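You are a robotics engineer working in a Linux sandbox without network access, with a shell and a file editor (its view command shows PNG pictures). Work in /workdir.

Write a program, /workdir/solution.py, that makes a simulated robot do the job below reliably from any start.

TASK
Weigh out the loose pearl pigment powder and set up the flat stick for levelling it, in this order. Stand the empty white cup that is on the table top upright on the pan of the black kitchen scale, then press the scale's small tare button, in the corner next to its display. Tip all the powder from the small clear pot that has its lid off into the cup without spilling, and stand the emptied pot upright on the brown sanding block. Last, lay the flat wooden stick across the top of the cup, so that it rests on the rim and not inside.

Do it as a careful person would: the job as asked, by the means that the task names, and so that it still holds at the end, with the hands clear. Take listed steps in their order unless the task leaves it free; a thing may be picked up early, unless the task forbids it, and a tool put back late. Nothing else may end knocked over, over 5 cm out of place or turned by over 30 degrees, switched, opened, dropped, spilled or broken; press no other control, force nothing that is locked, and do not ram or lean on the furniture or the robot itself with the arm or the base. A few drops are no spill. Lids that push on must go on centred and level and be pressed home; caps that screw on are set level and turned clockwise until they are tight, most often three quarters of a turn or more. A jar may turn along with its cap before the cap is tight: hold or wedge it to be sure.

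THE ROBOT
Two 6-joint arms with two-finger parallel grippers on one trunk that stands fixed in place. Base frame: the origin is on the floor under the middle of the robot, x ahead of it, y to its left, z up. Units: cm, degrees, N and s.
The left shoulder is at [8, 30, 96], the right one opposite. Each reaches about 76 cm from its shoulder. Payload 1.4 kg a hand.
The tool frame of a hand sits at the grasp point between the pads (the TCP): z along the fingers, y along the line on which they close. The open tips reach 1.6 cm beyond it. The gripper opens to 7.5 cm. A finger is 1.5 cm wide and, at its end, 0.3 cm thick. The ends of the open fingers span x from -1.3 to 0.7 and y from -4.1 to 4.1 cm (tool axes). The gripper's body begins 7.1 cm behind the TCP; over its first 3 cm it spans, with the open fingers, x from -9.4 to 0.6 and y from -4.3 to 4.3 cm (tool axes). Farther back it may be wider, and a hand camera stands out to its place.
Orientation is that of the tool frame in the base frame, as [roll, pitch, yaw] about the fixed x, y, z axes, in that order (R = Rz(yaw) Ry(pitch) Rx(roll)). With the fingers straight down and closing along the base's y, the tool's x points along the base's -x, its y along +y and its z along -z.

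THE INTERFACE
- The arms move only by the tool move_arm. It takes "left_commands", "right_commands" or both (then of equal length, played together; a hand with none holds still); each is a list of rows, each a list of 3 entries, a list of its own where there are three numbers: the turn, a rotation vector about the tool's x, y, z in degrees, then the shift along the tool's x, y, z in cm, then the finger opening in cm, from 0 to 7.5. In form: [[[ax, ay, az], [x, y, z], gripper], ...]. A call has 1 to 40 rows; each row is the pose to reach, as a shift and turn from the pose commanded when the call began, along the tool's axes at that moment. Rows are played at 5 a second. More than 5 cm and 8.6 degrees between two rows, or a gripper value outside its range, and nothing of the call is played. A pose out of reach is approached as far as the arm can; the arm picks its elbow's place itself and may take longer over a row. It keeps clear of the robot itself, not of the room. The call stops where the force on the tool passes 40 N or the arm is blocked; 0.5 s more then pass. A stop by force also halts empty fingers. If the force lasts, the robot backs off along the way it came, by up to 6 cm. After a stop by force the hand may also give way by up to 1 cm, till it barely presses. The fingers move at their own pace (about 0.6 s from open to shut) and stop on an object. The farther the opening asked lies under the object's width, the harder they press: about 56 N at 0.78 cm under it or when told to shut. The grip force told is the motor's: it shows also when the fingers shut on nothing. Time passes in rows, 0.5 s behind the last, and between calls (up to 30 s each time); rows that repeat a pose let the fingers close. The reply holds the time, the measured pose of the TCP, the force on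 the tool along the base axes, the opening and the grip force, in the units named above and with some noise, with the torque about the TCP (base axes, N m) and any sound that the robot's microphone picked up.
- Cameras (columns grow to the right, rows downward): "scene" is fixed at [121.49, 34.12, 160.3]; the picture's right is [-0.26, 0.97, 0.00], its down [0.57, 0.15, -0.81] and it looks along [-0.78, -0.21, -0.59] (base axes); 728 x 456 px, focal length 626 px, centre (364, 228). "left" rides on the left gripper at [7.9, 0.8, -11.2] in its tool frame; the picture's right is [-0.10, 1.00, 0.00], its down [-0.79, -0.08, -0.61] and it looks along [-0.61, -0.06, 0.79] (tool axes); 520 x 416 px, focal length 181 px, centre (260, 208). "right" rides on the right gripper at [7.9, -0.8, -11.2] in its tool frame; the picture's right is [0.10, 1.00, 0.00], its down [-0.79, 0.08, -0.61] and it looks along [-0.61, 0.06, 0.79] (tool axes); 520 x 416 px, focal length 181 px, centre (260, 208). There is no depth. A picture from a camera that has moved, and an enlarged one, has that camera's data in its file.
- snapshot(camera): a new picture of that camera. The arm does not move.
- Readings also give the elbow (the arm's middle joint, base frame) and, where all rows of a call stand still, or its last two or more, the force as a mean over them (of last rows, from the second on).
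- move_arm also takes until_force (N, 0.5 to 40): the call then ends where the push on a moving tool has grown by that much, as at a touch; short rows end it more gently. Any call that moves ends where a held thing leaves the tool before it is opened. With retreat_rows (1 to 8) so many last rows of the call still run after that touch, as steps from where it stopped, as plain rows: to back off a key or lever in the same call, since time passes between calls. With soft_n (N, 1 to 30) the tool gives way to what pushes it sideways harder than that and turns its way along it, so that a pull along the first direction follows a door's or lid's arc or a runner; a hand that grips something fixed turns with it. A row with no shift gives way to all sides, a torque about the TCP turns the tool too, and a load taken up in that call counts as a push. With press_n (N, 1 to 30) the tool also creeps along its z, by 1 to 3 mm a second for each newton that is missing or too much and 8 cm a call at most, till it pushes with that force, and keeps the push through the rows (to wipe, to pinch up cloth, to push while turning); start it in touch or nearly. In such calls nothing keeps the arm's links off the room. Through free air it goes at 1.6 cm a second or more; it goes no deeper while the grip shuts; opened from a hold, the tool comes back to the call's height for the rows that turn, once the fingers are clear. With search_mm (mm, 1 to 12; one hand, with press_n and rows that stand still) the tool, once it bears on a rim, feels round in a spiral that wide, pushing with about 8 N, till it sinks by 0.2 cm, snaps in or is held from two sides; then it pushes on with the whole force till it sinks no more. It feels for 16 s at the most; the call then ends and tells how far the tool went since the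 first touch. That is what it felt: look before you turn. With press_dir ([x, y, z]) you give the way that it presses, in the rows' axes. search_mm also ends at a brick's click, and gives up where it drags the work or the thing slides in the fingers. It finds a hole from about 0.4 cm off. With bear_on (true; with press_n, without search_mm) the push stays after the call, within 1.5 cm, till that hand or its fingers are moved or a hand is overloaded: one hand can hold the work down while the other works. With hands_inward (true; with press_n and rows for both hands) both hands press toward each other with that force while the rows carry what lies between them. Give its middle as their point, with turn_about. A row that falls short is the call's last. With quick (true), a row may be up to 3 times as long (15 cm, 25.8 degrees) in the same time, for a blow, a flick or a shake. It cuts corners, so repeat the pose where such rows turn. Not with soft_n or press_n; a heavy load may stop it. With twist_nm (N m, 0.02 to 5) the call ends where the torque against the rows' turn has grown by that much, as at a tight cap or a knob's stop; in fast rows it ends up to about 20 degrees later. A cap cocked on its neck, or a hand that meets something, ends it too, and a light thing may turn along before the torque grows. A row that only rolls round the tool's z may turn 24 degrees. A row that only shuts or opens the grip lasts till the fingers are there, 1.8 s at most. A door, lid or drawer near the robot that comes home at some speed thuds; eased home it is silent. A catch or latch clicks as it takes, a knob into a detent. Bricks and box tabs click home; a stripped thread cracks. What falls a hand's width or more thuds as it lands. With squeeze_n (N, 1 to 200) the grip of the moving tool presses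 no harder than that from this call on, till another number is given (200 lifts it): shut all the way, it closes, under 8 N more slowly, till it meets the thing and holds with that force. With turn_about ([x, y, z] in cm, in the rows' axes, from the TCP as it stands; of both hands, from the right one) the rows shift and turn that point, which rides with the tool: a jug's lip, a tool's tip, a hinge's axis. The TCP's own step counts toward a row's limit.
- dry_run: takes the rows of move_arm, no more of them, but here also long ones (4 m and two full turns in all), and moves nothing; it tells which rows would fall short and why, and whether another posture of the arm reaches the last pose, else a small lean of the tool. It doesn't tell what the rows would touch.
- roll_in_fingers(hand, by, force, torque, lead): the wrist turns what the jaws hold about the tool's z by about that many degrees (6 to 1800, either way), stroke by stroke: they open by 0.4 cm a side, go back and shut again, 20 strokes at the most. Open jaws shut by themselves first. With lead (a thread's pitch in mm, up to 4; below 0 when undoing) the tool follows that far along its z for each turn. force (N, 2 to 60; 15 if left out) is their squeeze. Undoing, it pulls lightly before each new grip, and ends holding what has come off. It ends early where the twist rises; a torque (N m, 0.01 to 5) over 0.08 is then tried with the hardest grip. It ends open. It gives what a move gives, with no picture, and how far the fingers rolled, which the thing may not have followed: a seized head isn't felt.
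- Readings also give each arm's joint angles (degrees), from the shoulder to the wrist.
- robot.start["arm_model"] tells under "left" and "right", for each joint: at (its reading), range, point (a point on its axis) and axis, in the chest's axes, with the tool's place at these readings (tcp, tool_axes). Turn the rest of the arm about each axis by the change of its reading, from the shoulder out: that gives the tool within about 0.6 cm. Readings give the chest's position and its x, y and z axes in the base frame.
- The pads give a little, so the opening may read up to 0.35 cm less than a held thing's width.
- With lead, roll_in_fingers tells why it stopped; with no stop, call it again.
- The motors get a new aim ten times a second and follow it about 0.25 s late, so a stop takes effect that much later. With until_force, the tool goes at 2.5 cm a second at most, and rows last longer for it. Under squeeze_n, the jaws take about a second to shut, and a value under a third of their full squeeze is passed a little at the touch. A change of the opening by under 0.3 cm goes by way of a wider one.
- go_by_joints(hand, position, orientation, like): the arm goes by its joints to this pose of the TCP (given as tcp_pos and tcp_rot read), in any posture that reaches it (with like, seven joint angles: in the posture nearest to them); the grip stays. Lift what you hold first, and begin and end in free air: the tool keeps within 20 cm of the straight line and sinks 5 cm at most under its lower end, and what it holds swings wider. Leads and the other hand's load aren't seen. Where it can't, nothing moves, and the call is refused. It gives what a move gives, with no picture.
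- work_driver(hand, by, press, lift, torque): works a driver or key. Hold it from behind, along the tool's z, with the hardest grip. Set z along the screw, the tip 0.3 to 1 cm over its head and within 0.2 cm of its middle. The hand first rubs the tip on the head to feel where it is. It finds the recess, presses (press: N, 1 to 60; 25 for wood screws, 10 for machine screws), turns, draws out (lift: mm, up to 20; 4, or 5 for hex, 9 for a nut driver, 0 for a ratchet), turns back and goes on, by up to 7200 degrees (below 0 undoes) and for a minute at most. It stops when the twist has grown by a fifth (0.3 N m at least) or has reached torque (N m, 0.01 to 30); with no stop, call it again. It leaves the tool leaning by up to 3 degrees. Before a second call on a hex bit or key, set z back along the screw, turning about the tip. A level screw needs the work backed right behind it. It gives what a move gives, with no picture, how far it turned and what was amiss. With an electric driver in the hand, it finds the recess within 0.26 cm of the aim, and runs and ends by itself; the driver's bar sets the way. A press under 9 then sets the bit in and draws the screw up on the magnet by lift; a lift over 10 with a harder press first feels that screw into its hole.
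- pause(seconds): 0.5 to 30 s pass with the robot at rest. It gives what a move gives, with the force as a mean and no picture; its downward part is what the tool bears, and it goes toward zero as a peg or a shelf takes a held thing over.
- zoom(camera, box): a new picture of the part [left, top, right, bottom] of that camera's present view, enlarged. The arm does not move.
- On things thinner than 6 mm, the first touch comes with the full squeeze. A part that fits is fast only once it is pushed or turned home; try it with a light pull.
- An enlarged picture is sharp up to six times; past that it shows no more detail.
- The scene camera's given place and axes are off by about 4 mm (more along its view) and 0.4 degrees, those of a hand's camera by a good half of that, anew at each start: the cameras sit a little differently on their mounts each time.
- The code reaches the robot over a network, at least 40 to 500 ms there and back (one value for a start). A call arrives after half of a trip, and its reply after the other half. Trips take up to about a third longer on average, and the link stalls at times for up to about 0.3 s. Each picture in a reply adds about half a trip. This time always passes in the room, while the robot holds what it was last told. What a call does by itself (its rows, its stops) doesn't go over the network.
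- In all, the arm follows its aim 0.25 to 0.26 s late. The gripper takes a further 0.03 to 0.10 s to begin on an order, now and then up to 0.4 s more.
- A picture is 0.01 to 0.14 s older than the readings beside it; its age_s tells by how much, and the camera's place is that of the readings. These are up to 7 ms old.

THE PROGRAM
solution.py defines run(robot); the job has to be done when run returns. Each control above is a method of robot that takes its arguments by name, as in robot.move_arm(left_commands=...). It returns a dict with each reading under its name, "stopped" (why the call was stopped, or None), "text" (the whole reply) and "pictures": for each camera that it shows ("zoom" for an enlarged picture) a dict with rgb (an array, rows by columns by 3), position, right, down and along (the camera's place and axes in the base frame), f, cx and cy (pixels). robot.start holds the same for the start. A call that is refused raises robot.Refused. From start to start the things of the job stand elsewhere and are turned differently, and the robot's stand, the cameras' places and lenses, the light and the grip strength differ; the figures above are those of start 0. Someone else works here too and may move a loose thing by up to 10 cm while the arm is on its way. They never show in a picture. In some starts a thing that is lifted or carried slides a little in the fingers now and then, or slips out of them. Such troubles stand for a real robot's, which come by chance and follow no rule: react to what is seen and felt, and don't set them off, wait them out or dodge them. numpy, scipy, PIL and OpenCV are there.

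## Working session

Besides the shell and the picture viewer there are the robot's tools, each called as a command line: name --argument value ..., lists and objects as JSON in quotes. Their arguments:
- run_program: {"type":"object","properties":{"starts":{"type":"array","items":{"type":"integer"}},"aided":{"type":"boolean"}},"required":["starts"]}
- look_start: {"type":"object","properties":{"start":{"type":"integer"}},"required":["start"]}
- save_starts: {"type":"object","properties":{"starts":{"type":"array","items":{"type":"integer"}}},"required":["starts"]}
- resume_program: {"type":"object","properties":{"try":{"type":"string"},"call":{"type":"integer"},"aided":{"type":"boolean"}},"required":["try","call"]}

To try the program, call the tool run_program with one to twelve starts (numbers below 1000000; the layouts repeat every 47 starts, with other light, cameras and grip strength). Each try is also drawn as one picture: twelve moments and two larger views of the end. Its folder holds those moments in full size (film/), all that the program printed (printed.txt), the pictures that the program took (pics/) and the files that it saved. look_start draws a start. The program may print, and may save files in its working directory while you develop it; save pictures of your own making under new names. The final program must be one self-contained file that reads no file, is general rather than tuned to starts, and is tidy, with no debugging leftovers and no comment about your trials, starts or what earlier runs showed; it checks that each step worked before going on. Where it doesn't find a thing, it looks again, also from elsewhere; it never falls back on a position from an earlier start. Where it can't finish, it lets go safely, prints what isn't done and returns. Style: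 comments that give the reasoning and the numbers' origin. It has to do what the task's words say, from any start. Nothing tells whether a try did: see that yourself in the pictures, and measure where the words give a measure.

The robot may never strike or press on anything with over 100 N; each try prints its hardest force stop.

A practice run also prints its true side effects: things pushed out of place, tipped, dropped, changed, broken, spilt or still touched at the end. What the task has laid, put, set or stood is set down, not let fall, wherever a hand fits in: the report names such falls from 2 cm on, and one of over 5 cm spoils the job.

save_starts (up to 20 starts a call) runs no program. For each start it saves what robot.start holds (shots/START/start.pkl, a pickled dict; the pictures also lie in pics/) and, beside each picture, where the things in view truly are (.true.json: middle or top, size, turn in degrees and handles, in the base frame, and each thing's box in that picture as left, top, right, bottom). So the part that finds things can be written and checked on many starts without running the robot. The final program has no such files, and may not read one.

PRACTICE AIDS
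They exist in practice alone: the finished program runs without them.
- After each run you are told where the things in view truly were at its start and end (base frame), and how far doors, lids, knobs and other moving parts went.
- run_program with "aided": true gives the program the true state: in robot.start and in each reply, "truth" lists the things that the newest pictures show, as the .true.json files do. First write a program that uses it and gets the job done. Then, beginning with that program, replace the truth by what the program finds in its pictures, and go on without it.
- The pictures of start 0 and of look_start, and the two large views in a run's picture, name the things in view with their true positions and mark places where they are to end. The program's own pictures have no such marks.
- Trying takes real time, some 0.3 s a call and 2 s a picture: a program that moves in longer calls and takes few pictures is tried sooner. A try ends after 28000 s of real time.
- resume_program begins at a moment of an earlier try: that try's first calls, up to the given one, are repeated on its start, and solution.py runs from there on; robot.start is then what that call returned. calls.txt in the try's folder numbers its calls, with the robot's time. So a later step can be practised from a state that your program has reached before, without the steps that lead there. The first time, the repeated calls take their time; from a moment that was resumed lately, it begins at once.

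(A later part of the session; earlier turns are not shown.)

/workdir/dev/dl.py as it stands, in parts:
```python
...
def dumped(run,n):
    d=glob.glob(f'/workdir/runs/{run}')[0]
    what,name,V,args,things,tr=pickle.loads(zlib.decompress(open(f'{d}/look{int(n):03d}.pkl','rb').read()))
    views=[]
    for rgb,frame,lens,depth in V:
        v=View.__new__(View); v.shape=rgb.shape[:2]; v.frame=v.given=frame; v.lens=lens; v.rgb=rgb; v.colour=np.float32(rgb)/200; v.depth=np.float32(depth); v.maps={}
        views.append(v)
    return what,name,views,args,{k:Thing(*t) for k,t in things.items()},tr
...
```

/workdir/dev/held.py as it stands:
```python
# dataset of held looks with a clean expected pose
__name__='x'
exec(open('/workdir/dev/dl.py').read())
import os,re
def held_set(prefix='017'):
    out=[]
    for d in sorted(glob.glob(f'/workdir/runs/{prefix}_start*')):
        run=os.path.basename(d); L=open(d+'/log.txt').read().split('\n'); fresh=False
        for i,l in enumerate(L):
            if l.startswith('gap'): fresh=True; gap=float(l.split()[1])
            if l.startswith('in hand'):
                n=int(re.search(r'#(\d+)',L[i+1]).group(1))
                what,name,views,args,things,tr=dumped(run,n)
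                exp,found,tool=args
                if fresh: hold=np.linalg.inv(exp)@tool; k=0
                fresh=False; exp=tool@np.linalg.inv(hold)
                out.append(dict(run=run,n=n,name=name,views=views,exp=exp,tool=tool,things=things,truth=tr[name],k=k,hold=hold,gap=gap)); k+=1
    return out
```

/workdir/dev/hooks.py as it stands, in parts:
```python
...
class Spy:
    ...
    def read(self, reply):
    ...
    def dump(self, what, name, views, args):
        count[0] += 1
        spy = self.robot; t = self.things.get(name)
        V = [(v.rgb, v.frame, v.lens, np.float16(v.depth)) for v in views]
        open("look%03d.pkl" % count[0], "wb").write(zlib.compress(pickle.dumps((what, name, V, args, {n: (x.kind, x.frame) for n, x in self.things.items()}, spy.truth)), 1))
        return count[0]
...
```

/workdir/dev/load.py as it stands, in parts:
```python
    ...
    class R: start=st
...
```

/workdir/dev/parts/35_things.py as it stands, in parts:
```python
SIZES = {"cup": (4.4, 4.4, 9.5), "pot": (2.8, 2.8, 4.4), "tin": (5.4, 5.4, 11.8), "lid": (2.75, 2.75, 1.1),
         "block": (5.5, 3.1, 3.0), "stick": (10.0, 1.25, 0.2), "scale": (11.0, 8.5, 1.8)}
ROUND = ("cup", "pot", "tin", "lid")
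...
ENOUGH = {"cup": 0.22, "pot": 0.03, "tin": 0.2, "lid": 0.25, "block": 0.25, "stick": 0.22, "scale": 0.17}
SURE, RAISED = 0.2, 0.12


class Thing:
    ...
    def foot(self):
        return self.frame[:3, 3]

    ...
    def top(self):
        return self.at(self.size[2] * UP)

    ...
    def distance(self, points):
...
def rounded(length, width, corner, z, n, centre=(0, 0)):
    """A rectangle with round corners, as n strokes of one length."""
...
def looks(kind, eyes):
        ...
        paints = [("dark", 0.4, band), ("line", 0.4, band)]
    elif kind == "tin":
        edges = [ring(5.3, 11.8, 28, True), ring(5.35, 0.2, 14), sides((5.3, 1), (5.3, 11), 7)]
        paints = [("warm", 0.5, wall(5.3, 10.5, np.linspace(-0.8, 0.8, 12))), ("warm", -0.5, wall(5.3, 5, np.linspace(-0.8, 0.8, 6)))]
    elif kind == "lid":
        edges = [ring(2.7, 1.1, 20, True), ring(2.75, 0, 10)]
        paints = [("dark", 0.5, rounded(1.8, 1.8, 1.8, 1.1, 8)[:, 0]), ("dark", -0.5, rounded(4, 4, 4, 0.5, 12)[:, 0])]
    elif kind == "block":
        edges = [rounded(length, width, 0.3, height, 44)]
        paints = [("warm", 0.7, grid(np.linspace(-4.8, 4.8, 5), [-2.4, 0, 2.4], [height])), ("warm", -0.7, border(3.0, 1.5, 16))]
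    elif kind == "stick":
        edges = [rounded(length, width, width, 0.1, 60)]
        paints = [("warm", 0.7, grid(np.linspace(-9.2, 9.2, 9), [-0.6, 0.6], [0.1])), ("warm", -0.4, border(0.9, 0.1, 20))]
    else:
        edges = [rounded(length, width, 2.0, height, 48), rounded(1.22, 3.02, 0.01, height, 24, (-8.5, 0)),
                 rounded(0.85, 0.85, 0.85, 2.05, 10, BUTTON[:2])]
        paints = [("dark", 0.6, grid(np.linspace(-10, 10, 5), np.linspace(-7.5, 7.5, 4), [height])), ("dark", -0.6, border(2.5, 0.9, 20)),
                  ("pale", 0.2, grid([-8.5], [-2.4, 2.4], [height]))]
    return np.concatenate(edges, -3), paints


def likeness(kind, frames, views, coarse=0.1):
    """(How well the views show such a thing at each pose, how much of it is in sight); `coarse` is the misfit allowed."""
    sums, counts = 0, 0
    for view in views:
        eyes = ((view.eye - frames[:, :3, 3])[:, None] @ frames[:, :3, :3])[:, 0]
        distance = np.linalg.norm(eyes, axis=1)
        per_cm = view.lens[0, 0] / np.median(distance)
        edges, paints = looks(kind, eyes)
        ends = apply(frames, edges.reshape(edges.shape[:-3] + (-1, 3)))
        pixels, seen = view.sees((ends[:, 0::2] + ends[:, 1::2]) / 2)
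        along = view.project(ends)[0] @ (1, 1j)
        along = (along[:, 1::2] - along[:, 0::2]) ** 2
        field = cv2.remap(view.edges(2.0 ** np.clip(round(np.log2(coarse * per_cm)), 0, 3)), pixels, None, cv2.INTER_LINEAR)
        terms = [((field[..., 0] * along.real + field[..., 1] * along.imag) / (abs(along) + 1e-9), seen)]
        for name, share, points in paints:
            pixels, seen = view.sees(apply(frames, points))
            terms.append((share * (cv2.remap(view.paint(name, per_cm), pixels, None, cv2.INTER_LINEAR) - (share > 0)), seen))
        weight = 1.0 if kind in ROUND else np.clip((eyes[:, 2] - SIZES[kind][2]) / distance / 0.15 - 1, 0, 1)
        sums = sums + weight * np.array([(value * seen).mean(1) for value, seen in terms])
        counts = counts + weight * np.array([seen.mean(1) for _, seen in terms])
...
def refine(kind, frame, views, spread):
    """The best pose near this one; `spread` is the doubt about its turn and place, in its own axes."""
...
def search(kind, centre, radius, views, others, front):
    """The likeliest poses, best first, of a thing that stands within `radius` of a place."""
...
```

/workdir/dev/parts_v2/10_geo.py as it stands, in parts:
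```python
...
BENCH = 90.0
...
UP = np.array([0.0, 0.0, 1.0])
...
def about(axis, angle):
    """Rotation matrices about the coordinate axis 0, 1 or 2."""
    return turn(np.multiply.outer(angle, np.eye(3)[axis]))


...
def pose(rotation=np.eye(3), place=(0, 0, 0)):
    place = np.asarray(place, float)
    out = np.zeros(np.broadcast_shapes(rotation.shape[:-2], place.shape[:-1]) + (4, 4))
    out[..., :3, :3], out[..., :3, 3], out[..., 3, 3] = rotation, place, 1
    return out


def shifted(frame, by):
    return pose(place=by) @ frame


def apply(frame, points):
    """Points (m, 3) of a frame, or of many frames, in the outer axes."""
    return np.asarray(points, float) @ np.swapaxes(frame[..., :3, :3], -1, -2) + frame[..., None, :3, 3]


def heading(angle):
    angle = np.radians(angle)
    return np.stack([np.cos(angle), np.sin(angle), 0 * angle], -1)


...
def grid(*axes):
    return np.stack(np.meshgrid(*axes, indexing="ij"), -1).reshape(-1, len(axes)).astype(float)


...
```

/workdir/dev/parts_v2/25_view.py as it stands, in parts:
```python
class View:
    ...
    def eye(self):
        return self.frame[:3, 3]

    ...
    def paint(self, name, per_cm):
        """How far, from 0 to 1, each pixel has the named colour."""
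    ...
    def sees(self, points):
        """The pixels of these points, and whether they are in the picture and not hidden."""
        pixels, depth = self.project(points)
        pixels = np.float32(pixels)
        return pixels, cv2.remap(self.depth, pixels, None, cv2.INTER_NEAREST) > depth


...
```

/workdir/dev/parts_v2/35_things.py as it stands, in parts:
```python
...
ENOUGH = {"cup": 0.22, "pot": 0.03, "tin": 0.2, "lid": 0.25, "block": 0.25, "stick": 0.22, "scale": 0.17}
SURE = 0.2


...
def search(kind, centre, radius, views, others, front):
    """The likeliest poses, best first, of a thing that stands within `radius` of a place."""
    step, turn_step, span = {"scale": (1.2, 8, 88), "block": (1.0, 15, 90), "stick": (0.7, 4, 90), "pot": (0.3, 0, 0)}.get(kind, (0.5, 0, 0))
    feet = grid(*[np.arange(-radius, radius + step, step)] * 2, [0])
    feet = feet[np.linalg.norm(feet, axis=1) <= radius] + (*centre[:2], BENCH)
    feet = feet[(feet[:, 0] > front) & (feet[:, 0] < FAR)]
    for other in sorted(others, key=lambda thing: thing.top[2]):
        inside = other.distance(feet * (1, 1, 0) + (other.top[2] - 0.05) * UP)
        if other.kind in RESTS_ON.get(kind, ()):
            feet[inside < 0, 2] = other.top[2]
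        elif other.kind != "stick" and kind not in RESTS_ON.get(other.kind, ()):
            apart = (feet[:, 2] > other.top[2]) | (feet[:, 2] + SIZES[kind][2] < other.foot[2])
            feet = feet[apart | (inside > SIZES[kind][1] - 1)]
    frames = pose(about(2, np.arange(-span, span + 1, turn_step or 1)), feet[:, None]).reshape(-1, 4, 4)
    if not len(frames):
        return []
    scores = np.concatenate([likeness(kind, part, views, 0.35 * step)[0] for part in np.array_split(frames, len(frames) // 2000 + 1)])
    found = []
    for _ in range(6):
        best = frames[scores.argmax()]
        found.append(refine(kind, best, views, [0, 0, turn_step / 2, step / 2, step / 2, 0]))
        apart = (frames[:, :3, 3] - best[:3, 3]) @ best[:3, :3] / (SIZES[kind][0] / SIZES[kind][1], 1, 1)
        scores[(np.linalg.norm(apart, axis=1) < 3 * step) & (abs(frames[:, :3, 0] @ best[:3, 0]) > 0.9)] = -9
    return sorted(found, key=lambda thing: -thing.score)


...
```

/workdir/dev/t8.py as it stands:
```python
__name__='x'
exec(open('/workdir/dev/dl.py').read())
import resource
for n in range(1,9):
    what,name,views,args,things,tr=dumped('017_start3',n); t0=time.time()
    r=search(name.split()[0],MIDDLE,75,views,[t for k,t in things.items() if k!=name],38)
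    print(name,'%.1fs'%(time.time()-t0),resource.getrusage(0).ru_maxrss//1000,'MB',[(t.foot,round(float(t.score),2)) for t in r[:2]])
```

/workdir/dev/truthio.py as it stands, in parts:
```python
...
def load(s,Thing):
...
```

```bash
cd /workdir && grep -n "def end\|end(2.45" dev/parts/35_things.py && python3 - <<'EOF'
p='dev/parts/35_things.py'; s=open(p).read()
a=s.index('    frames = pose(about(2, np.arange(-span, span + 1')
s=s[:a]+'''    if kind == "stick":
        sights = [(view.paint("warm", 1), *view.sees(feet[None])) for view in views]
        warm = [seen & (cv2.remap(paint, pixels, None, cv2.INTER_LINEAR) > 0.1) for paint, pixels, seen in sights]
        feet = feet[(np.any(warm, 0) | ~np.any([seen for _, _, seen in sights], 0) & (radius < 20))[0]]
    if not len(feet):
        return []
    axes = about(2, np.arange(-span, span + 1, turn_step or 1))
    scores = np.concatenate([likeness(kind, pose(axes, part[:, None]).reshape(-1, 4, 4), views, 0.35 * step)[0]
                             for part in np.array_split(feet, len(feet) * len(axes) // 1500 + 1)]).reshape(len(feet), -1)
    frames, scores = pose(axes[scores.argmax(1)], feet), scores.max(1) + RAISED * (feet[:, 2] > BENCH + 5)
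    found = []
    for _ in range(6):
        best = frames[scores.argmax()]
        found.append(refine(kind, best, views, [0, 0, turn_step / 2, step / 2, step / 2, 0]))
        apart = (feet - best[:3, 3]) @ best[:3, :3] / (SIZES[kind][0] / SIZES[kind][1], 1, 1)
        scores[np.linalg.norm(apart, axis=1) < 3 * step] = -9
    return sorted(found, key=lambda thing: -thing.score - RAISED * (thing.foot[2] > BENCH + 5))


def search_held(kind, expected, tool, views):
    """The likeliest pose of a held thing, which may have slid along the pads and swivelled between them."""
    turn_step, spread = {"cup": (4, [3, 3, 0, 0.4, 0.4, 0.4]), "pot": (7.5, [1.5, 1.5, 0, 0.2, 0.2, 0.2]),
                         "stick": (2, [0, 1, 2, 0.5, 0.5, 0.1])}[kind]
    near = refine(kind, expected, views, spread)
    slides = grid(np.arange(-3.5, 3.6, 0.5), [0], np.arange(-3.5, 3.6, 0.5), np.arange(-32, 33, turn_step))
    frames = tool @ pose(about(1, slides[:, 3]), slides[:, :3]) @ np.linalg.inv(tool) @ expected
    scores = likeness(kind, frames, views, 0.3)[0] - 0.02 * np.linalg.norm(slides[:, :3], axis=1) - 0.003 * abs(slides[:, 3])
    far = max((refine(kind, frames[k], views, spread) for k in np.argsort(-scores)[:3]), key=lambda thing: thing.score)
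    return far if far.score > near.score + (0.25 if kind == "pot" else 0.08) else near
'''
s=s.replace("SURE = 0.2\n","SURE, RAISED = 0.2, 0.12\n")
open(p,'w').write(s)
EOF
python3 dev/t8.py; cat > dev/t9.py <<'EOF'
# simulated slides: shift the expected pose and see whether the search comes back to the true one
exec(open('/workdir/dev/held.py').read())
name=sys.argv[1]; D=[d for d in held_set() if d['name']==name and (d['run'][9:],d['n']) not in (('14',38),('9',30),('9',31),('12',39))]
rng=np.random.default_rng(1); res=[]
mid=lambda f:f[:3,3]+f[:3,2]*SIZES[name][2]/2
for d in D:
    V=d['views']; tool=d['tool']; base=search_held(name,d['exp'],tool,V)
    row=[np.linalg.norm(mid(base.frame)-mid(d['exp']))]
    for size in (1.0,1.8,3.0):
        down=tool[:3,:3].T@-UP; a=np.arctan2(down[2],down[0])+rng.normal()*.4 if name!='stick' else rng.uniform(0,6.3)
        sl=pose(about(1,rng.uniform(-10,10)),size*np.array([np.cos(a),0,np.sin(a)]))
        exp=tool@np.linalg.inv(sl)@np.linalg.inv(tool)@base.frame
        w=search_held(name,exp,tool,V); row+=[np.linalg.norm(mid(w.frame)-mid(base.frame)),w.score]
    res.append(row)
    if row[0]>.8 or max(row[3::2])>.8: print(d['run'][9:],d['n'],d['k'],'P' if abs(d['hold'][2,2])<.3 else 'T','%.2f'%base.score,np.array(row))
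res=np.array(res); print(name,len(res),'false',(res[:,0]>1.2).sum(),'missed',(res[:,1::2]>.8).sum(0))
EOF
time python3 dev/t9.py pot
```

```text
90:    def end(radius, z, n):
107:        edges = [ring(2.65, 3.22, 28, True), end(2.45, 4.4, 12), end(2.6, 0.12, 12), sides((2.78, 0.7), (2.78, 2.4), 3)]
tin 1 0.9s 321 MB [(array([59.65, -6.81, 90.  ]), 0.41), (array([59.63, -6.79, 90.  ]), 0.41)]
tin 2 0.8s 321 MB [(array([52.74, 34.77, 90.  ]), 0.23), (array([45.25, 48.68, 90.  ]), 0.2)]
cup 1.0s 327 MB [(array([65.67, 25.83, 90.  ]), 0.45), (array([65.04, 26.35, 90.  ]), 0.35)]
scale 2.4s 347 MB [(array([55.68, 10.13, 90.  ]), 0.49), (array([55.66,  8.31, 90.  ]), -0.04)]
stick 0.9s 347 MB [(array([ 52.85,  34.84, 101.8 ]), 0.5), (array([52.25, 22.1 , 90.  ]), 0.14)]
block 1.5s 347 MB [(array([ 63.75, -28.55,  90.  ]), 0.43), (array([ 64.  , -16.22,  90.  ]), 0.05)]
lid 0.7s 347 MB [(array([46.76, -6.84, 90.  ]), 0.52), (array([ 65.24, -21.21,  90.  ]), 0.27)]
pot 1.5s 347 MB [(array([ 61.23,  -8.26, 101.8 ]), 0.36), (array([ 64.63, -19.54,  90.  ]), 0.39)]
12 26 0 P 0.27 [0.29 0.24 0.32 0.5  0.34 0.85 0.36]
12 29 2 P 0.47 [0.21 0.62 0.41 1.08 0.29 0.01 0.47]
12 38 0 T 0.31 [0.89 0.37 0.34 0.13 0.36 7.04 0.39]
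14 26 0 P 0.22 [0.19 0.34 0.18 1.36 0.28 1.55 0.32]
14 27 1 P 0.24 [0.25 0.74 0.37 0.82 0.31 0.77 0.36]
14 30 0 P 0.29 [0.05 1.13 0.34 1.32 0.33 0.03 0.3 ]
14 34 3 P 0.38 [0.19 1.63 0.58 1.22 0.49 1.68 0.54]
19 47 0 T 0.26 [0.34 0.12 0.26 0.01 0.26 6.22 0.45]
22 25 0 P 0.29 [0.3  0.83 0.33 0.64 0.33 0.82 0.34]
22 44 0 T 0.37 [0.17 5.34 0.38 5.64 0.39 5.37 0.49]
22 45 1 T 0.43 [0.26 0.01 0.43 5.35 0.47 5.68 0.46]
24 26 0 P 0.30 [0.32 0.96 0.27 1.69 0.39 2.99 0.31]
33 30 3 P 0.29 [0.24 0.01 0.29 0.71 0.18 1.32 0.22]
33 36 0 T 0.34 [0.27 1.07 0.34 2.07 0.39 1.17 0.27]
33 37 1 T 0.33 [0.22 1.77 0.45 1.88 0.46 2.25 0.45]
33 42 0 T 0.38 [0.15 0.01 0.38 0.01 0.39 5.55 0.48]
33 45 2 T 0.28 [0.16 0.08 0.28 0.08 0.28 6.47 0.33]
33 47 3 T 0.30 [0.23 0.01 0.3  0.01 0.3  6.39 0.32]
46 28 0 P 0.20 [0.45 0.71 0.15 1.85 0.4  1.01 0.33]
46 29 1 P 0.35 [0.46 1.03 0.38 1.04 0.36 1.03 0.38]
46 34 0 P 0.17 [0.31 0.78 0.18 1.36 0.35 0.76 0.35]
46 40 0 P 0.27 [0.53 0.55 0.33 0.25 0.33 0.88 0.33]
46 44 3 P 0.15 [0.45 0.71 0.01 1.55 0.02 0.29 0.23]
8 29 2 P 0.44 [0.2  0.11 0.43 1.6  0.23 0.02 0.44]
8 34 0 T 0.38 [0.11 0.01 0.38 5.8  0.47 5.75 0.49]
9 26 0 P 0.29 [0.35 0.74 0.38 1.42 0.2  0.18 0.38]
9 42 0 T 0.39 [0.12 0.11 0.39 0.11 0.39 6.9  0.33]
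9 43 1 T 0.29 [0.69 0.17 0.3  0.16 0.3  6.18 0.44]
pot 68 false 0 missed [12 17 21]
real	1m39.096s
user	1m35.702s
sys	0m3.356s
```

```bash
cd /workdir && python3 - <<'EOF'
p='dev/parts/35_things.py'; s=open(p).read()
a=s.index('    scores = likeness(kind, frames, views, 0.3)[0] - 0.02')
s=s[:a]+'''    between = Thing(kind, np.eye(4)).distance(apply(np.linalg.inv(frames) @ tool, [(0, 0, 0)])[:, 0]) < 1.0
    scores, shown = likeness(kind, frames, views, 0.3)
    scores = scores * np.sqrt(shown) - 0.02 * np.linalg.norm(slides[:, :3], axis=1) - 0.003 * abs(slides[:, 3]) - 9 * ~between
    far = max((refine(kind, frames[k], views, spread) for k in np.argsort(-scores)[:3]), key=lambda thing: thing.score)
    return far if far.score > near.score + (0.25 if kind == "pot" else 0.08) else near
'''
open(p,'w').write(s)
EOF
(python3 dev/t9.py pot > /tmp/a.txt &  python3 dev/t9.py cup > /tmp/b.txt; python3 dev/t9.py stick >> /tmp/b.txt; wait); cat /tmp/a.txt /tmp/b.txt
```

```text
12 26 0 P 0.27 [0.29 0.24 0.32 0.5  0.34 0.85 0.36]
12 29 2 P 0.47 [0.21 0.62 0.41 1.08 0.29 0.01 0.47]
12 30 3 P 0.22 [0.33 0.29 0.16 0.06 0.22 0.91 0.24]
12 38 0 T 0.31 [0.89 0.37 0.34 0.13 0.36 0.37 0.36]
14 26 0 P 0.22 [0.19 0.34 0.18 1.36 0.28 1.55 0.32]
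14 27 1 P 0.24 [0.25 0.74 0.37 0.82 0.31 0.77 0.36]
14 30 0 P 0.29 [0.05 1.13 0.34 1.32 0.33 0.03 0.3 ]
14 34 3 P 0.38 [0.19 1.63 0.58 1.22 0.49 0.48 0.52]
22 25 0 P 0.29 [0.3  0.83 0.33 0.64 0.33 0.82 0.34]
22 44 0 T 0.37 [0.17 0.06 0.37 0.13 0.36 3.86 0.18]
24 26 0 P 0.30 [0.32 0.96 0.27 2.2  0.37 2.99 0.31]
33 30 3 P 0.29 [0.24 0.01 0.29 0.97 0.2  0.75 0.19]
33 36 0 T 0.34 [0.27 1.07 0.34 2.35 0.35 1.17 0.27]
33 37 1 T 0.33 [0.22 1.77 0.45 1.88 0.46 2.25 0.45]
46 28 0 P 0.20 [0.45 0.71 0.15 1.85 0.4  1.01 0.33]
46 29 1 P 0.35 [0.46 1.03 0.38 1.04 0.36 1.03 0.38]
46 34 0 P 0.17 [0.31 0.78 0.18 1.07 0.33 0.76 0.35]
46 40 0 P 0.27 [0.53 0.55 0.33 0.25 0.33 0.88 0.33]
46 44 3 P 0.15 [0.45 0.71 0.01 1.55 0.02 0.29 0.23]
8 29 2 P 0.44 [0.2  0.11 0.43 1.6  0.23 0.02 0.44]
9 26 0 P 0.29 [0.35 0.74 0.38 1.42 0.2  0.18 0.38]
pot 68 false 0 missed [11 15 11]
14 19 0 T 0.39 [0.87 0.06 0.36 0.62 0.35 0.   0.38]
22 18 0 P 0.32 [0.98 0.17 0.35 0.06 0.31 0.21 0.34]
22 19 1 P 0.43 [1.12 0.04 0.41 0.16 0.38 0.03 0.43]
33 19 0 T 0.40 [0.93 0.1  0.44 0.08 0.44 0.06 0.42]
33 20 1 T 0.19 [0.95 1.38 0.27 0.42 0.25 0.38 0.25]
46 19 0 P 0.41 [1.16 0.51 0.34 0.03 0.41 0.01 0.41]
46 20 1 P 0.39 [1.15 0.01 0.38 0.3  0.35 0.02 0.38]
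cup 22 false 0 missed [1 0 0]
22 50 0 P 0.47 [0.08 0.31 0.47 1.01 0.5  0.27 0.47]
22 51 1 P 0.54 [1.05 0.06 0.55 0.04 0.55 0.05 0.55]
22 58 1 P 0.55 [1.17 0.24 0.52 0.18 0.57 0.16 0.57]
stick 17 false 0 missed [1 1 0]
```

```bash
cd /workdir && awk '/#35 call/,/#51 call/' runs/017_start33/log.txt | grep -v "settle\|^cal\|^route" | cut -c1-170; python3 dev/dl.py 017_start33:44 017_start33:46 017_start33:48 -3 -h
```

```text
     #35 call 113 t=265 err [ 2.39 -1.01  0.  ]
    TRUTH pot [ 48.3  17.5 104. ] [101.8, 106.2] -118.0 0
gap 5.02
    TRUTH pot [ 48.3  17.6 106.1] [103.9, 108.3] -118.0 0
in hand pot [ 50.9   16.88 103.84] [ 0.15  0.2  -0.01] [0.34 0.58 0.  ] 0.4
     #36 call 118 t=272 err [ 2.62 -0.74 -0.06] expected err [ 2.4  -0.87 -0.05]
left behind -0.5034663650286305
    TRUTH pot [ 45.9  -2.6 107.2] [105.0, 109.5] -118.0 1
in hand pot [ 49.25  -3.85 105.06] [1.09 0.03 0.01] [-1.02  0.45  0.  ] 0.43
     #37 call 121 t=278 err [ 3.38 -1.22  0.06] expected err [ 2.3  -0.96  0.05]
seek block [(array([48.29, -3.48, 90.  ]), 0.47)] [0.47, 0.46, 0.42]
     #38 call 121 t=278 err [ 0.69 -0.68  0.  ]
    TRUTH pot [44.9 -2.5 96.8] [94.5, 99.2] -118.0 2
    TRUTH pot [44.8 -2.4 96.3] [93.9, 98.6] -118.0 2
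    TRUTH pot [44.8 -2.3 95.5] [93.2, 97.9] -118.0 2
    TRUTH pot [44.9 -2.  95.2] [93.0, 97.4] -122.0 0
seek pot [(array([46.4 , -3.02, 93.  ]), 0.26)] [0.26, 0.25, 0.18]
     #39 call 128 t=289 err [ 1.5  -1.02  0.  ]
plan 5.048210265827587 right of 30
seek pot [(array([45.79, -2.66, 93.  ]), 0.31)] [0.31, 0.26, 0.16]
     #40 call 133 t=312 err [ 0.89 -0.66  0.  ]
seek pot [(array([45.78, -2.64, 93.  ]), 0.32)] [0.32, 0.14, 0.11]
     #41 call 140 t=320 err [ 0.88 -0.64  0.  ]
gap 5.3
    TRUTH pot [45.  -2.  97.2] [94.9, 99.4] -122.0 0
in hand pot [45.96 -2.79 95.  ] [ 0.01 -0.17  0.03] [ 0.01 -1.6  -0.  ] 0.33
     #42 call 145 t=327 err [ 0.9  -0.83 -0.01] expected err [ 0.85 -0.66 -0.03]
left behind -0.4113616118663399
    TRUTH pot [47.2 -2.5 99.3] [97.0, 101.5] -63.0 2
no match right
in hand pot [48.28 -3.5  96.7 ] [-0.06 -0.02 -0.08] [ 0.08  1.24 -0.  ] 0.26
     #43 call 148 t=332 err [ 1.07 -0.94 -0.4 ] expected err [ 1.05 -0.93 -0.32]
seek block [(array([48.89, -4.88, 90.  ]), 0.28)] [0.28, 0.28, 0.08]
     #44 call 148 t=332 err [ 1.29 -2.08  0.  ]
    TRUTH pot [47.9 -3.9 99.1] [96.9, 101.3] -63.0 1
in hand pot [48.87 -4.87 96.65] [ 0.1  -0.05 -0.01] [ 0.48  0.05 -0.  ] 0.24
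     #45 call 151 t=336 err [ 0.99 -0.97 -0.25] expected err [ 0.93 -1.07 -0.24]
seek block [(array([47.87, -2.59, 90.  ]), 0.28)] [0.28, 0.26, 0.01]
     #46 call 151 t=336 err [0.27 0.21 0.  ]
    TRUTH pot [46.8 -1.7 98.6] [96.3, 100.8] -63.0 0
in hand pot [47.61 -2.59 96.23] [-0.11  0.06 -0.01] [-0.32 -0.03  0.  ] 0.28
     #47 call 154 t=340 err [ 0.93 -0.89 -0.07] expected err [ 0.99 -0.78 -0.06]
seek block [(array([48.42, -4.57, 90.  ]), 0.31)] [0.31, 0.26, 0.21]
     #48 call 154 t=340 err [ 0.82 -1.77  0.  ]
    TRUTH pot [47.8 -3.7 99.7] [97.3, 102.0] -63.0 2
no match right
in hand pot [48.89 -4.66 97.25] [ 0.15 -0.06  0.04] [ 0.29  0.01 -0.  ] 0.26
     #49 call 157 t=343 err [ 1.04 -0.96 -0.25] expected err [ 0.99 -1.12 -0.3 ]
seek block [(array([48.86, -4.96, 90.  ]), 0.28)] [0.28, 0.27, 0.06]
     #50 call 157 t=343 err [ 1.26 -2.16  0.  ]
    TRUTH pot [47.6 -3.9 96.2] [93.9, 98.4] -63.0 1
    TRUTH pot [47.8 -3.8 96.7] [94.4, 99.0] -63.0 1
    TRUTH pot [47.8 -4.3 95.5] [93.3, 97.8] -63.0 1
    TRUTH pot [47.9 -4.3 95.2] [93.0, 97.4] -63.0 0
seek pot [(array([48.64, -5.14, 93.  ]), -0.0)] [-0.0, -0.27, -0.29]
     #51 call 164 t=354 err [ 0.96 -0.66  0.  ]
```

View /workdir/dev/m0.png

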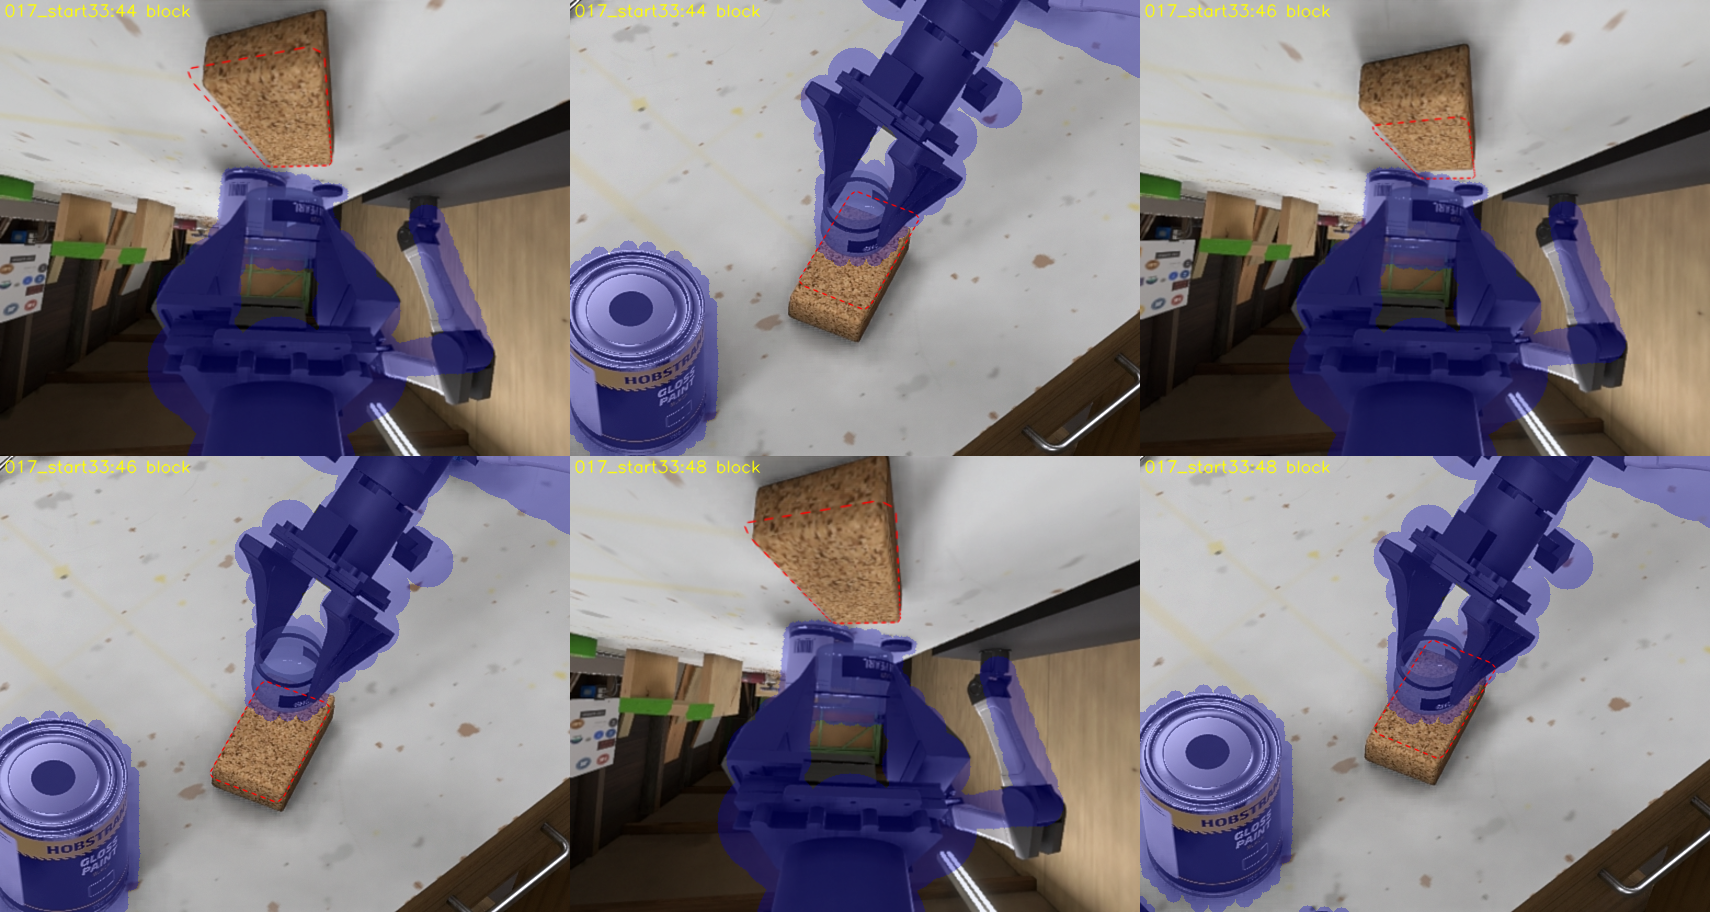

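```bash
cd /workdir && awk '/#30 call/,/#36 call/' runs/017_start33/log.txt | grep -v "^route" | cut -c1-150; python3 dev/dl.py 017_start33:34 017_start33:35 017_start33:37 -3
```

```text
     #30 call 94 t=227 err [ 1.26 -0.6  -0.  ] expected err [ 1.13 -0.68 -0.35]
    TRUTH pot [ 48.5  17.8 105.6] [103.2, 107.9] -117.0 2
  settle 0 [0.17 0.02 0.21]
    TRUTH pot [ 48.4  17.8 104.1] [101.7, 106.5] -118.0 3
  settle 0 [ 0.02 -0.01 -0.04]
    TRUTH pot [ 48.4  17.7 104. ] [101.8, 106.2] -117.0 0
seek pot [(array([ 49.72,  17.05, 101.8 ]), 0.24)] [0.24, -0.03, -0.07]
     #31 call 100 t=236 err [ 1.32 -0.65  0.  ]
display None
plan 4.9185245853065 left of 16
cal [48, 65, 67, 64, 66, 63, 59, 61, 65, 62, 85, 13, 24, 52, 21, 33, 43] [1.33 2.17 1.71 1.53 2.65 1.52 1.2  2.63 1.45 3.85 1.34 1.12 3.48 1.29 3.62 1
seek pot [(array([ 49.79,  17.22, 101.8 ]), -0.02)] [-0.02, -0.16, -0.16]
     #32 call 104 t=243 err [ 1.32 -0.65  0.  ]
seek pot [(array([ 49.66,  16.97, 101.8 ]), 0.37)] [0.37, 0.08, -0.03]
     #33 call 106 t=252 err [ 1.26 -0.73  0.  ]
plan 4.916076955282256 left of 16
cal [48, 65, 67, 64, 66, 63, 59, 61, 65, 62, 85, 13, 24, 52, 21, 33, 43, 45] [1.3  2.15 1.69 1.63 2.7  1.59 1.26 2.65 1.4  3.68 1.41 1.33 1.13 3.5  1.
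seek pot [(array([ 49.76,  16.99, 101.8 ]), -0.04)] [-0.04, -0.16, -0.16]
     #34 call 109 t=260 err [ 1.26 -0.73  0.  ]
  settle 0 [-0.11  0.05 -0.02]
seek pot [(array([ 50.79,  16.69, 101.8 ]), 0.31)] [0.31, 0.28, 0.27]
     #35 call 113 t=265 err [ 2.39 -1.01  0.  ]
  settle 0 [-1.24  0.33 -0.02]
  settle 1 [-0.03 -0.01 -0.15]
    TRUTH pot [ 48.3  17.5 104. ] [101.8, 106.2] -118.0 0
gap 5.02
    TRUTH pot [ 48.3  17.6 106.1] [103.9, 108.3] -118.0 0
in hand pot [ 50.9   16.88 103.84] [ 0.15  0.2  -0.01] [0.34 0.58 0.  ] 0.4
     #36 call 118 t=272 err [ 2.62 -0.74 -0.06] expected err [ 2.4  -0.87 -0.05]
```

View /workdir/dev/m0.png

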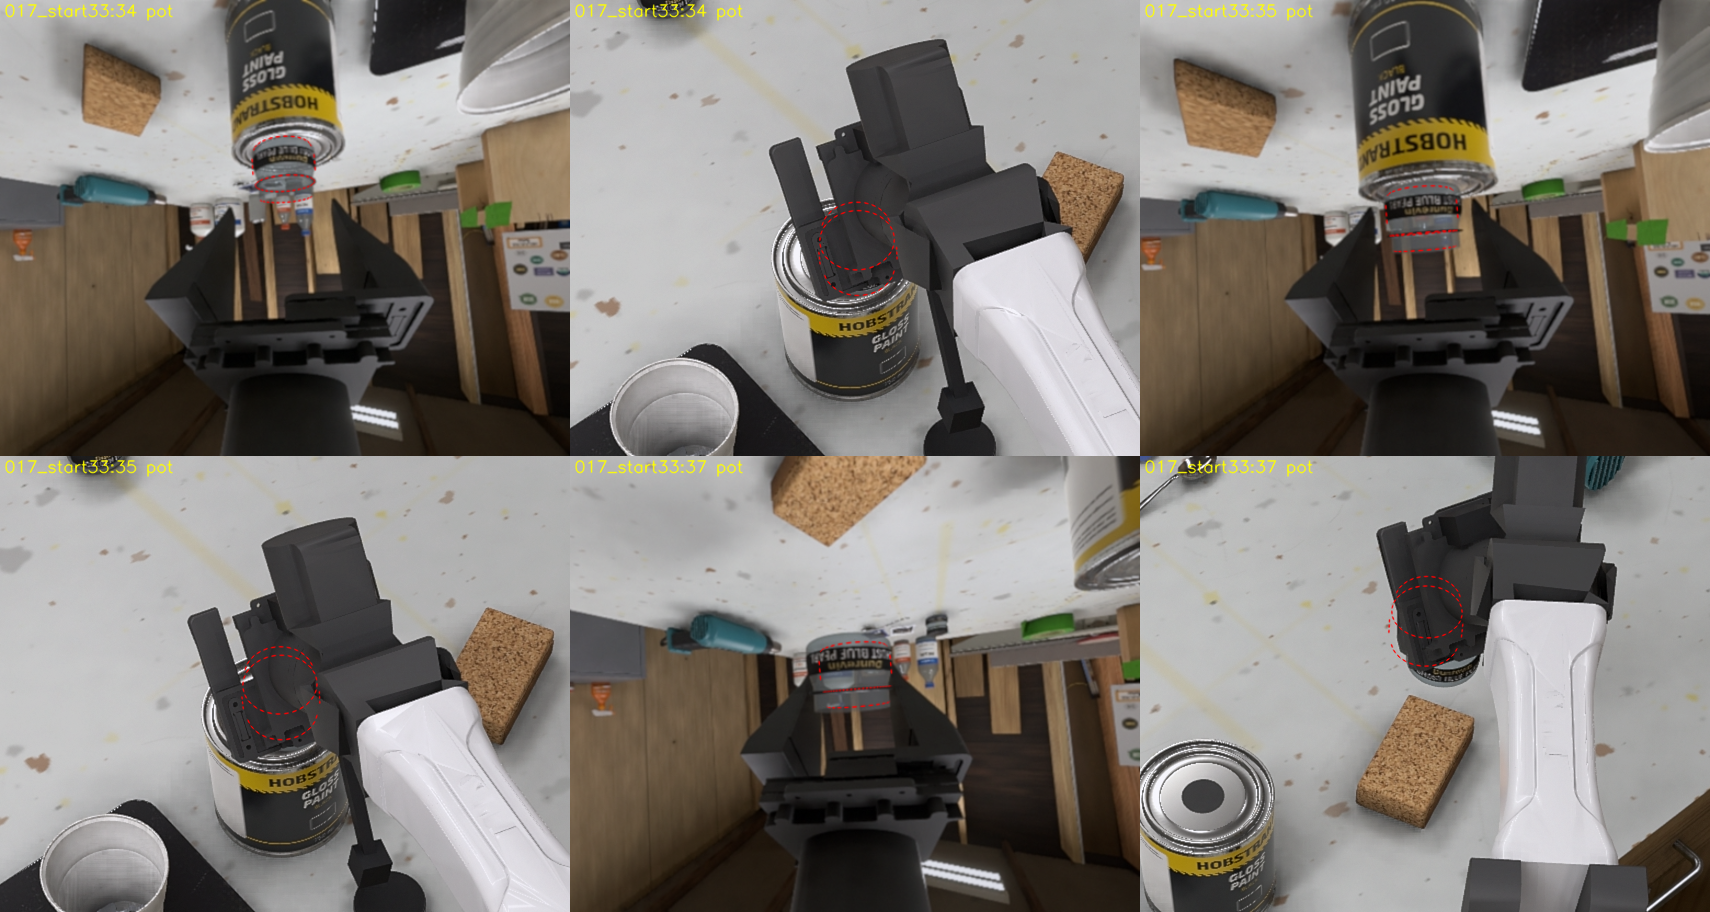

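```bash
cd /workdir && python3 - <<'EOF'
p='dev/parts/35_things.py'; s=open(p).read()
s=s.replace('''        edges = [rounded(length, width, 0.3, height, 44)]
''','''        top = rounded(length, width, 0.3, height, 36)
        outward = np.cross(top[:, 1] - top[:, 0], UP)
        near = (eyes @ outward.T > (top[:, 0] * outward).sum(1))[..., None, None]
        edges = [top - 0 * near, top - near * (height - 0.15) * UP]
''')
open(p,'w').write(s)
EOF
cat > dev/t10.py <<'EOF'
# near-refined scores of things at their true (gauge-corrected) place and 4..10 cm off it
__name__='x'
exec(open('/workdir/dev/dl.py').read())
import os,re
rng=np.random.default_rng(0); R={}
runs=sorted(glob.glob(f'/workdir/runs/{sys.argv[1]}_start*'))[int(sys.argv[2])::2]
for d in runs:
    run=os.path.basename(d); N=len(glob.glob(d+'/look*.pkl'))
    if N<17: continue
    what,name,views,args,things,tr=dumped(run,16); g=things['scale'].foot[:2]-tr['scale'][0][:2]
    for n in range(17,N+1):
        what,name,views,args,things,tr=dumped(run,n)
        if what!='seek' or name not in things or len(args)<2 or args[1]>20 or tr[name][3]>10: continue
        T=tr[name]; yaw=things[name].yaw
        f=pose(about(2,yaw),(*(T[0][:2]+g),things[name].foot[2])); sp=[0,0,1.5*(name not in ROUND),.3,.3,0]
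        near=refine(name,f,views,sp); vis=likeness(name,f[None],views)[1][0]
        far=search(name,f[:3,3],12,views,[t for k,t in things.items() if k!=name],30)[0]
        off=[refine(name,shifted(f,r*heading(rng.uniform(0,360))),views,sp).score for r in (3,5,8)]
        R.setdefault(name,[]).append([near.score,vis,np.linalg.norm((near.foot-f[:3,3])[:2]),far.score-near.score,np.linalg.norm(far.foot-f[:3,3])]+off)
        if near.score<.2 or (R[name][-1][4]>1.2 and far.score>near.score) or max(off)>.1: print(run,n,name,len(views),np.array(R[name][-1]))
pickle.dump(R,open(f'/tmp/t10_{sys.argv[2]}.pkl','wb'))
EOF
(python3 dev/t10.py 017 0 > /tmp/a.txt & python3 dev/t10.py 017 1 > /tmp/b.txt; wait); echo "near vis dnear far-near dfar off3 off5 off8"; cat /tmp/a.txt /tmp/b.txt | sort -k3,3 -s; python3 - <<'EOF'
import pickle,numpy as np
np.set_printoptions(precision=2,suppress=True)
A,B=(pickle.load(open(f'/tmp/t10_{i}.pkl','rb')) for i in (0,1))
for k in A:
    r=np.array(A[k]+B.get(k,[])); print(k,len(r),'present',np.percentile(r[:,0],[0,5,25,50]),'absent',np.percentile(r[:,5:],[50,90,97,100]))
EOF
```

```text
near vis dnear far-near dfar off3 off5 off8
017_start22 46 block 2 [ 0.46  1.5   1.2   0.04  1.3   0.07  0.08 -0.48]
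017_start12 40 block 2 [ 0.47  1.17  0.59 -0.    0.59  0.25 -0.4  -0.78]
017_start19 49 block 2 [ 0.29  1.51  0.3   0.    0.3   0.14 -0.47 -0.72]
017_start33 38 block 2 [ 0.44  1.58  0.57  0.    0.57  0.18 -0.46 -0.84]
017_start33 44 block 2 [ 0.22  1.53  0.58  0.07  1.63  0.05 -0.67 -0.05]
017_start33 48 block 2 [ 0.27  1.51  0.81  0.03  1.3   0.19 -0.42 -0.83]
017_start33 50 block 2 [ 0.22  1.69  0.64  0.05  1.57 -0.26 -0.73 -0.07]
017_start46 50 block 2 [ 0.33  1.47  0.74  0.01  0.84  0.24 -0.56 -0.31]
017_start14 18 cup 2 [ 0.36  1.14  0.46  0.    0.55  0.28 -0.09 -0.08]
017_start22 27 cup 2 [ 0.22  1.17  0.37  0.13  1.6   0.06  0.19 -0.2 ]
017_start22 35 cup 2 [ 0.27  1.37  0.16  0.02  1.43 -0.12 -0.21 -0.45]
017_start22 52 cup 2 [ 0.19  1.3   0.29 -0.    0.54 -0.07  0.09 -0.05]
017_start3 17 cup 2 [ 0.37  1.91  0.39  0.    0.4   0.11 -0.03  0.04]
017_start41 17 cup 2 [ 0.24  1.64  0.54 -0.    0.56  0.1  -0.21  0.  ]
017_start41 18 cup 2 [ 0.3   1.6   0.6   0.    0.6   0.15 -0.37 -0.13]
017_start41 22 cup 2 [ 0.29  1.63  0.07 -0.    0.07  0.11 -0.02 -0.09]
017_start19 18 cup 2 [ 0.2   1.6   0.24  0.    0.25 -0.05 -0.09  0.12]
017_start24 17 cup 2 [ 0.34  1.79  0.25 -0.    0.25  0.14 -0.03  0.05]
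017_start33 17 cup 2 [ 0.31  0.96  0.76  0.    0.8   0.25 -0.13 -0.17]
017_start9 18 cup 2 [ 0.31  1.93  0.34  0.    0.35 -0.06  0.19  0.01]
017_start9 36 cup 2 [ 0.36  1.66  0.25 -0.    0.25  0.17 -0.32 -0.2 ]
017_start14 37 pot 2 [ 0.16  0.9   0.22  0.    0.23  0.05  0.02 -0.5 ]
017_start22 23 pot 2 [ 0.08  1.71  1.04 -0.    1.04 -0.4  -0.71 -0.74]
017_start22 29 pot 2 [ 0.02  1.71  0.7   0.05  0.98 -0.36 -0.53 -0.75]
017_start22 31 pot 2 [ 0.01  1.71  0.72  0.05  0.98 -0.37 -0.64 -0.39]
017_start22 38 pot 2 [-0.11  1.53  0.58  0.24 14.98 -0.43 -0.42 -0.71]
017_start22 40 pot 2 [-0.03  1.62  0.82  0.    0.83 -0.33 -0.3  -0.73]
017_start22 42 pot 2 [-0.01  1.66  0.85  0.    0.85 -0.47 -0.48 -0.63]
017_start22 43 pot 2 [-0.34  0.9   0.78  0.34 13.76 -0.45 -0.44 -0.37]
017_start22 47 pot 2 [ 0.03  1.41  1.21  0.12  1.41 -0.54 -0.67 -0.77]
017_start22 62 pot 1 [-0.03  1.    1.25  0.36  1.3  -0.33 -0.64 -0.75]
017_start8 24 pot 2 [ 0.06  1.74  0.24 -0.    0.24 -0.48 -0.39 -0.54]
017_start8 31 pot 2 [ 0.16  1.72  0.36  0.    0.36 -0.46 -0.54 -0.39]
017_start8 32 pot 2 [ 0.2   1.72  0.25  0.    0.26 -0.35 -0.34 -0.63]
017_start12 24 pot 2 [ 0.12  1.78  0.4  -0.    0.4  -0.33 -0.57 -0.66]
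017_start12 31 pot 2 [-0.01  1.76  0.35  0.    0.35 -0.61 -0.41 -0.52]
017_start12 32 pot 1 [ 0.18  1.    0.37  0.    0.37 -0.31 -0.64 -0.58]
017_start12 33 pot 2 [ 0.17  1.74  0.37  0.    0.37 -0.41 -0.53 -0.64]
017_start12 34 pot 2 [-0.14  0.88  0.43  0.01  3.89 -0.22 -0.35 -0.56]
017_start12 35 pot 2 [ 0.06  1.55  0.49  0.    0.77 -0.48 -0.52 -0.56]
017_start12 36 pot 2 [ 0.11  1.59  0.48  0.    0.48 -0.5  -0.41 -0.54]
017_start12 37 pot 2 [ 0.1   0.93  0.34  0.06  2.56  0.15 -0.22 -0.41]
017_start12 41 pot 2 [ 0.09  1.98  0.77 -0.    0.77 -0.26 -0.53 -0.72]
017_start19 27 pot 2 [ 0.2   1.76  0.13  0.    0.13 -0.52 -0.47 -0.19]
017_start19 28 pot 1 [ 0.13  1.    0.2  -0.    0.2   0.01 -0.52 -0.61]
017_start19 37 pot 2 [ 0.16  1.76  0.16  0.    0.15 -0.44 -0.57 -0.51]
017_start19 44 pot 2 [ 0.1   1.76  0.06 -0.    0.05 -0.45 -0.53 -0.41]
017_start19 45 pot 2 [ 0.09  1.97  0.24  0.    0.24 -0.26 -0.62 -0.48]
017_start19 46 pot 2 [ 0.14  1.21  0.23  0.    0.23 -0.03 -0.11 -0.42]
017_start24 24 pot 2 [-0.14  1.72  0.45  0.24  1.25 -0.12 -0.65 -0.56]
017_start24 25 pot 2 [ 0.27  1.    0.43  0.    1.08  0.27 -0.24 -0.62]
017_start33 32 pot 2 [ 0.01  1.    0.23  0.    0.22 -0.55 -0.44 -0.74]
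017_start33 34 pot 2 [-0.01  1.02  0.35 -0.    0.35 -0.53 -0.72 -0.4 ]
017_start33 35 pot 2 [ 0.3   0.88  0.42  0.    0.57  0.24 -0.1  -0.06]
017_start33 41 pot 2 [ 0.32  1.22  0.43 -0.    0.43  0.14 -0.38 -0.42]
017_start33 51 pot 2 [ 0.    1.98  0.66  0.    0.67 -0.38 -0.5  -0.61]
017_start46 24 pot 2 [-0.17  1.74  0.48  0.21  1.47 -0.49 -0.49 -0.58]
017_start46 26 pot 2 [-0.15  1.74  0.49  0.27 14.17 -0.01 -0.49 -0.62]
017_start46 27 pot 2 [ 0.05  1.6   0.5   0.05  2.01 -0.49 -0.21 -0.3 ]
017_start46 32 pot 2 [-0.18  1.74  0.51  0.23  1.43 -0.12 -0.44 -0.67]
017_start46 36 pot 2 [-0.17  1.74  0.45  0.22  1.39 -0.49 -0.52 -0.64]
017_start46 38 pot 2 [-0.13  1.74  0.45  0.15  1.37 -0.44 -0.52 -0.56]
017_start46 39 pot 2 [ 0.11  1.48  0.47  0.    0.47 -0.3  -0.46 -0.28]
017_start46 45 pot 2 [-0.19  1.72  0.52  0.28  1.55 -0.47 -0.44 -0.41]
017_start46 51 pot 2 [ 0.02  1.98  1.11  0.    1.14 -0.28 -0.7  -0.59]
017_start9 39 pot 2 [ 0.1   1.76  0.24  0.    0.32 -0.53 -0.48 -0.45]
017_start9 40 pot 2 [ 0.14  1.95  0.28 -0.    0.29 -0.57 -0.37 -0.73]
017_start9 41 pot 2 [ 0.33  1.81  0.19 -0.    0.19  0.18  0.05 -0.71]
017_start9 45 pot 2 [ 0.17  1.93  0.38  0.    0.39 -0.61 -0.56 -0.79]
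017_start22 22 scale 2 [ 0.32  1.4   0.32  0.    0.32  0.24 -0.2  -0.33]
017_start9 23 scale 2 [ 0.33  1.26  0.05  0.    0.05  0.31 -0.31 -0.53]
017_start22 56 stick 2 [ 0.44  0.9   0.53  0.    0.59  0.17 -0.62 -0.66]
017_start22 63 stick 1 [ 0.57  1.    0.35  0.    0.35  0.32 -0.69 -0.69]
017_start8 38 stick 2 [ 0.55  0.92  0.47 -0.    0.48  0.3  -0.52 -0.48]
017_start8 39 stick 2 [ 0.52  0.87  0.49 -0.    0.49  0.3  -0.48 -0.58]
017_start8 46 stick 1 [ 0.54  1.    0.01  0.    0.01  0.41 -0.63  0.21]
017_start12 42 stick 2 [ 0.47  1.    0.54  0.    0.54  0.26 -0.5  -0.5 ]
017_start12 43 stick 2 [ 0.45  0.93  0.54  0.    0.54  0.33 -0.59 -0.57]
017_start12 47 stick 2 [ 0.51  1.    0.19 -0.    0.19 -0.45  0.2  -0.66]
017_start33 53 stick 2 [ 0.61  1.    1.22 -0.    1.22  0.43 -0.44 -0.4 ]
017_start33 54 stick 2 [ 0.61  0.83  1.22 -0.    1.23 -0.39  0.33 -0.53]
017_start33 58 stick 2 [ 0.55  1.    0.71 -0.    0.72  0.39 -0.37 -0.42]
017_start33 61 stick 1 [ 0.56  1.    0.7  -0.    0.71  0.31 -0.61 -0.66]
017_start46 53 stick 2 [ 0.5   1.03  0.85  0.    0.85  0.32 -0.42 -0.02]
017_start46 54 stick 2 [ 0.5   0.95  0.86  0.    0.86  0.24  0.15 -0.49]
017_start9 46 stick 2 [ 0.51  1.03  0.06  0.    0.06  0.32 -0.45 -0.44]
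017_start9 51 stick 2 [ 0.55  1.03  0.13 -0.    0.13 -0.52  0.18 -0.6 ]
017_start9 54 stick 1 [ 0.57  1.    0.14  0.    0.14  0.3  -0.62 -0.5 ]
cup 64 present [0.19 0.22 0.29 0.34] absent [-0.06  0.08  0.14  0.28]
scale 22 present [0.21 0.32 0.34 0.39] absent [-0.32 -0.1   0.04  0.31]
pot 94 present [-0.34 -0.15  0.07  0.22] absent [-0.49 -0.19  0.    0.27]
block 11 present [0.22 0.22 0.28 0.33] absent [-0.39  0.17  0.24  0.25]
stick 30 present [0.42 0.43 0.5  0.54] absent [-0.49  0.3   0.35  0.43]
```

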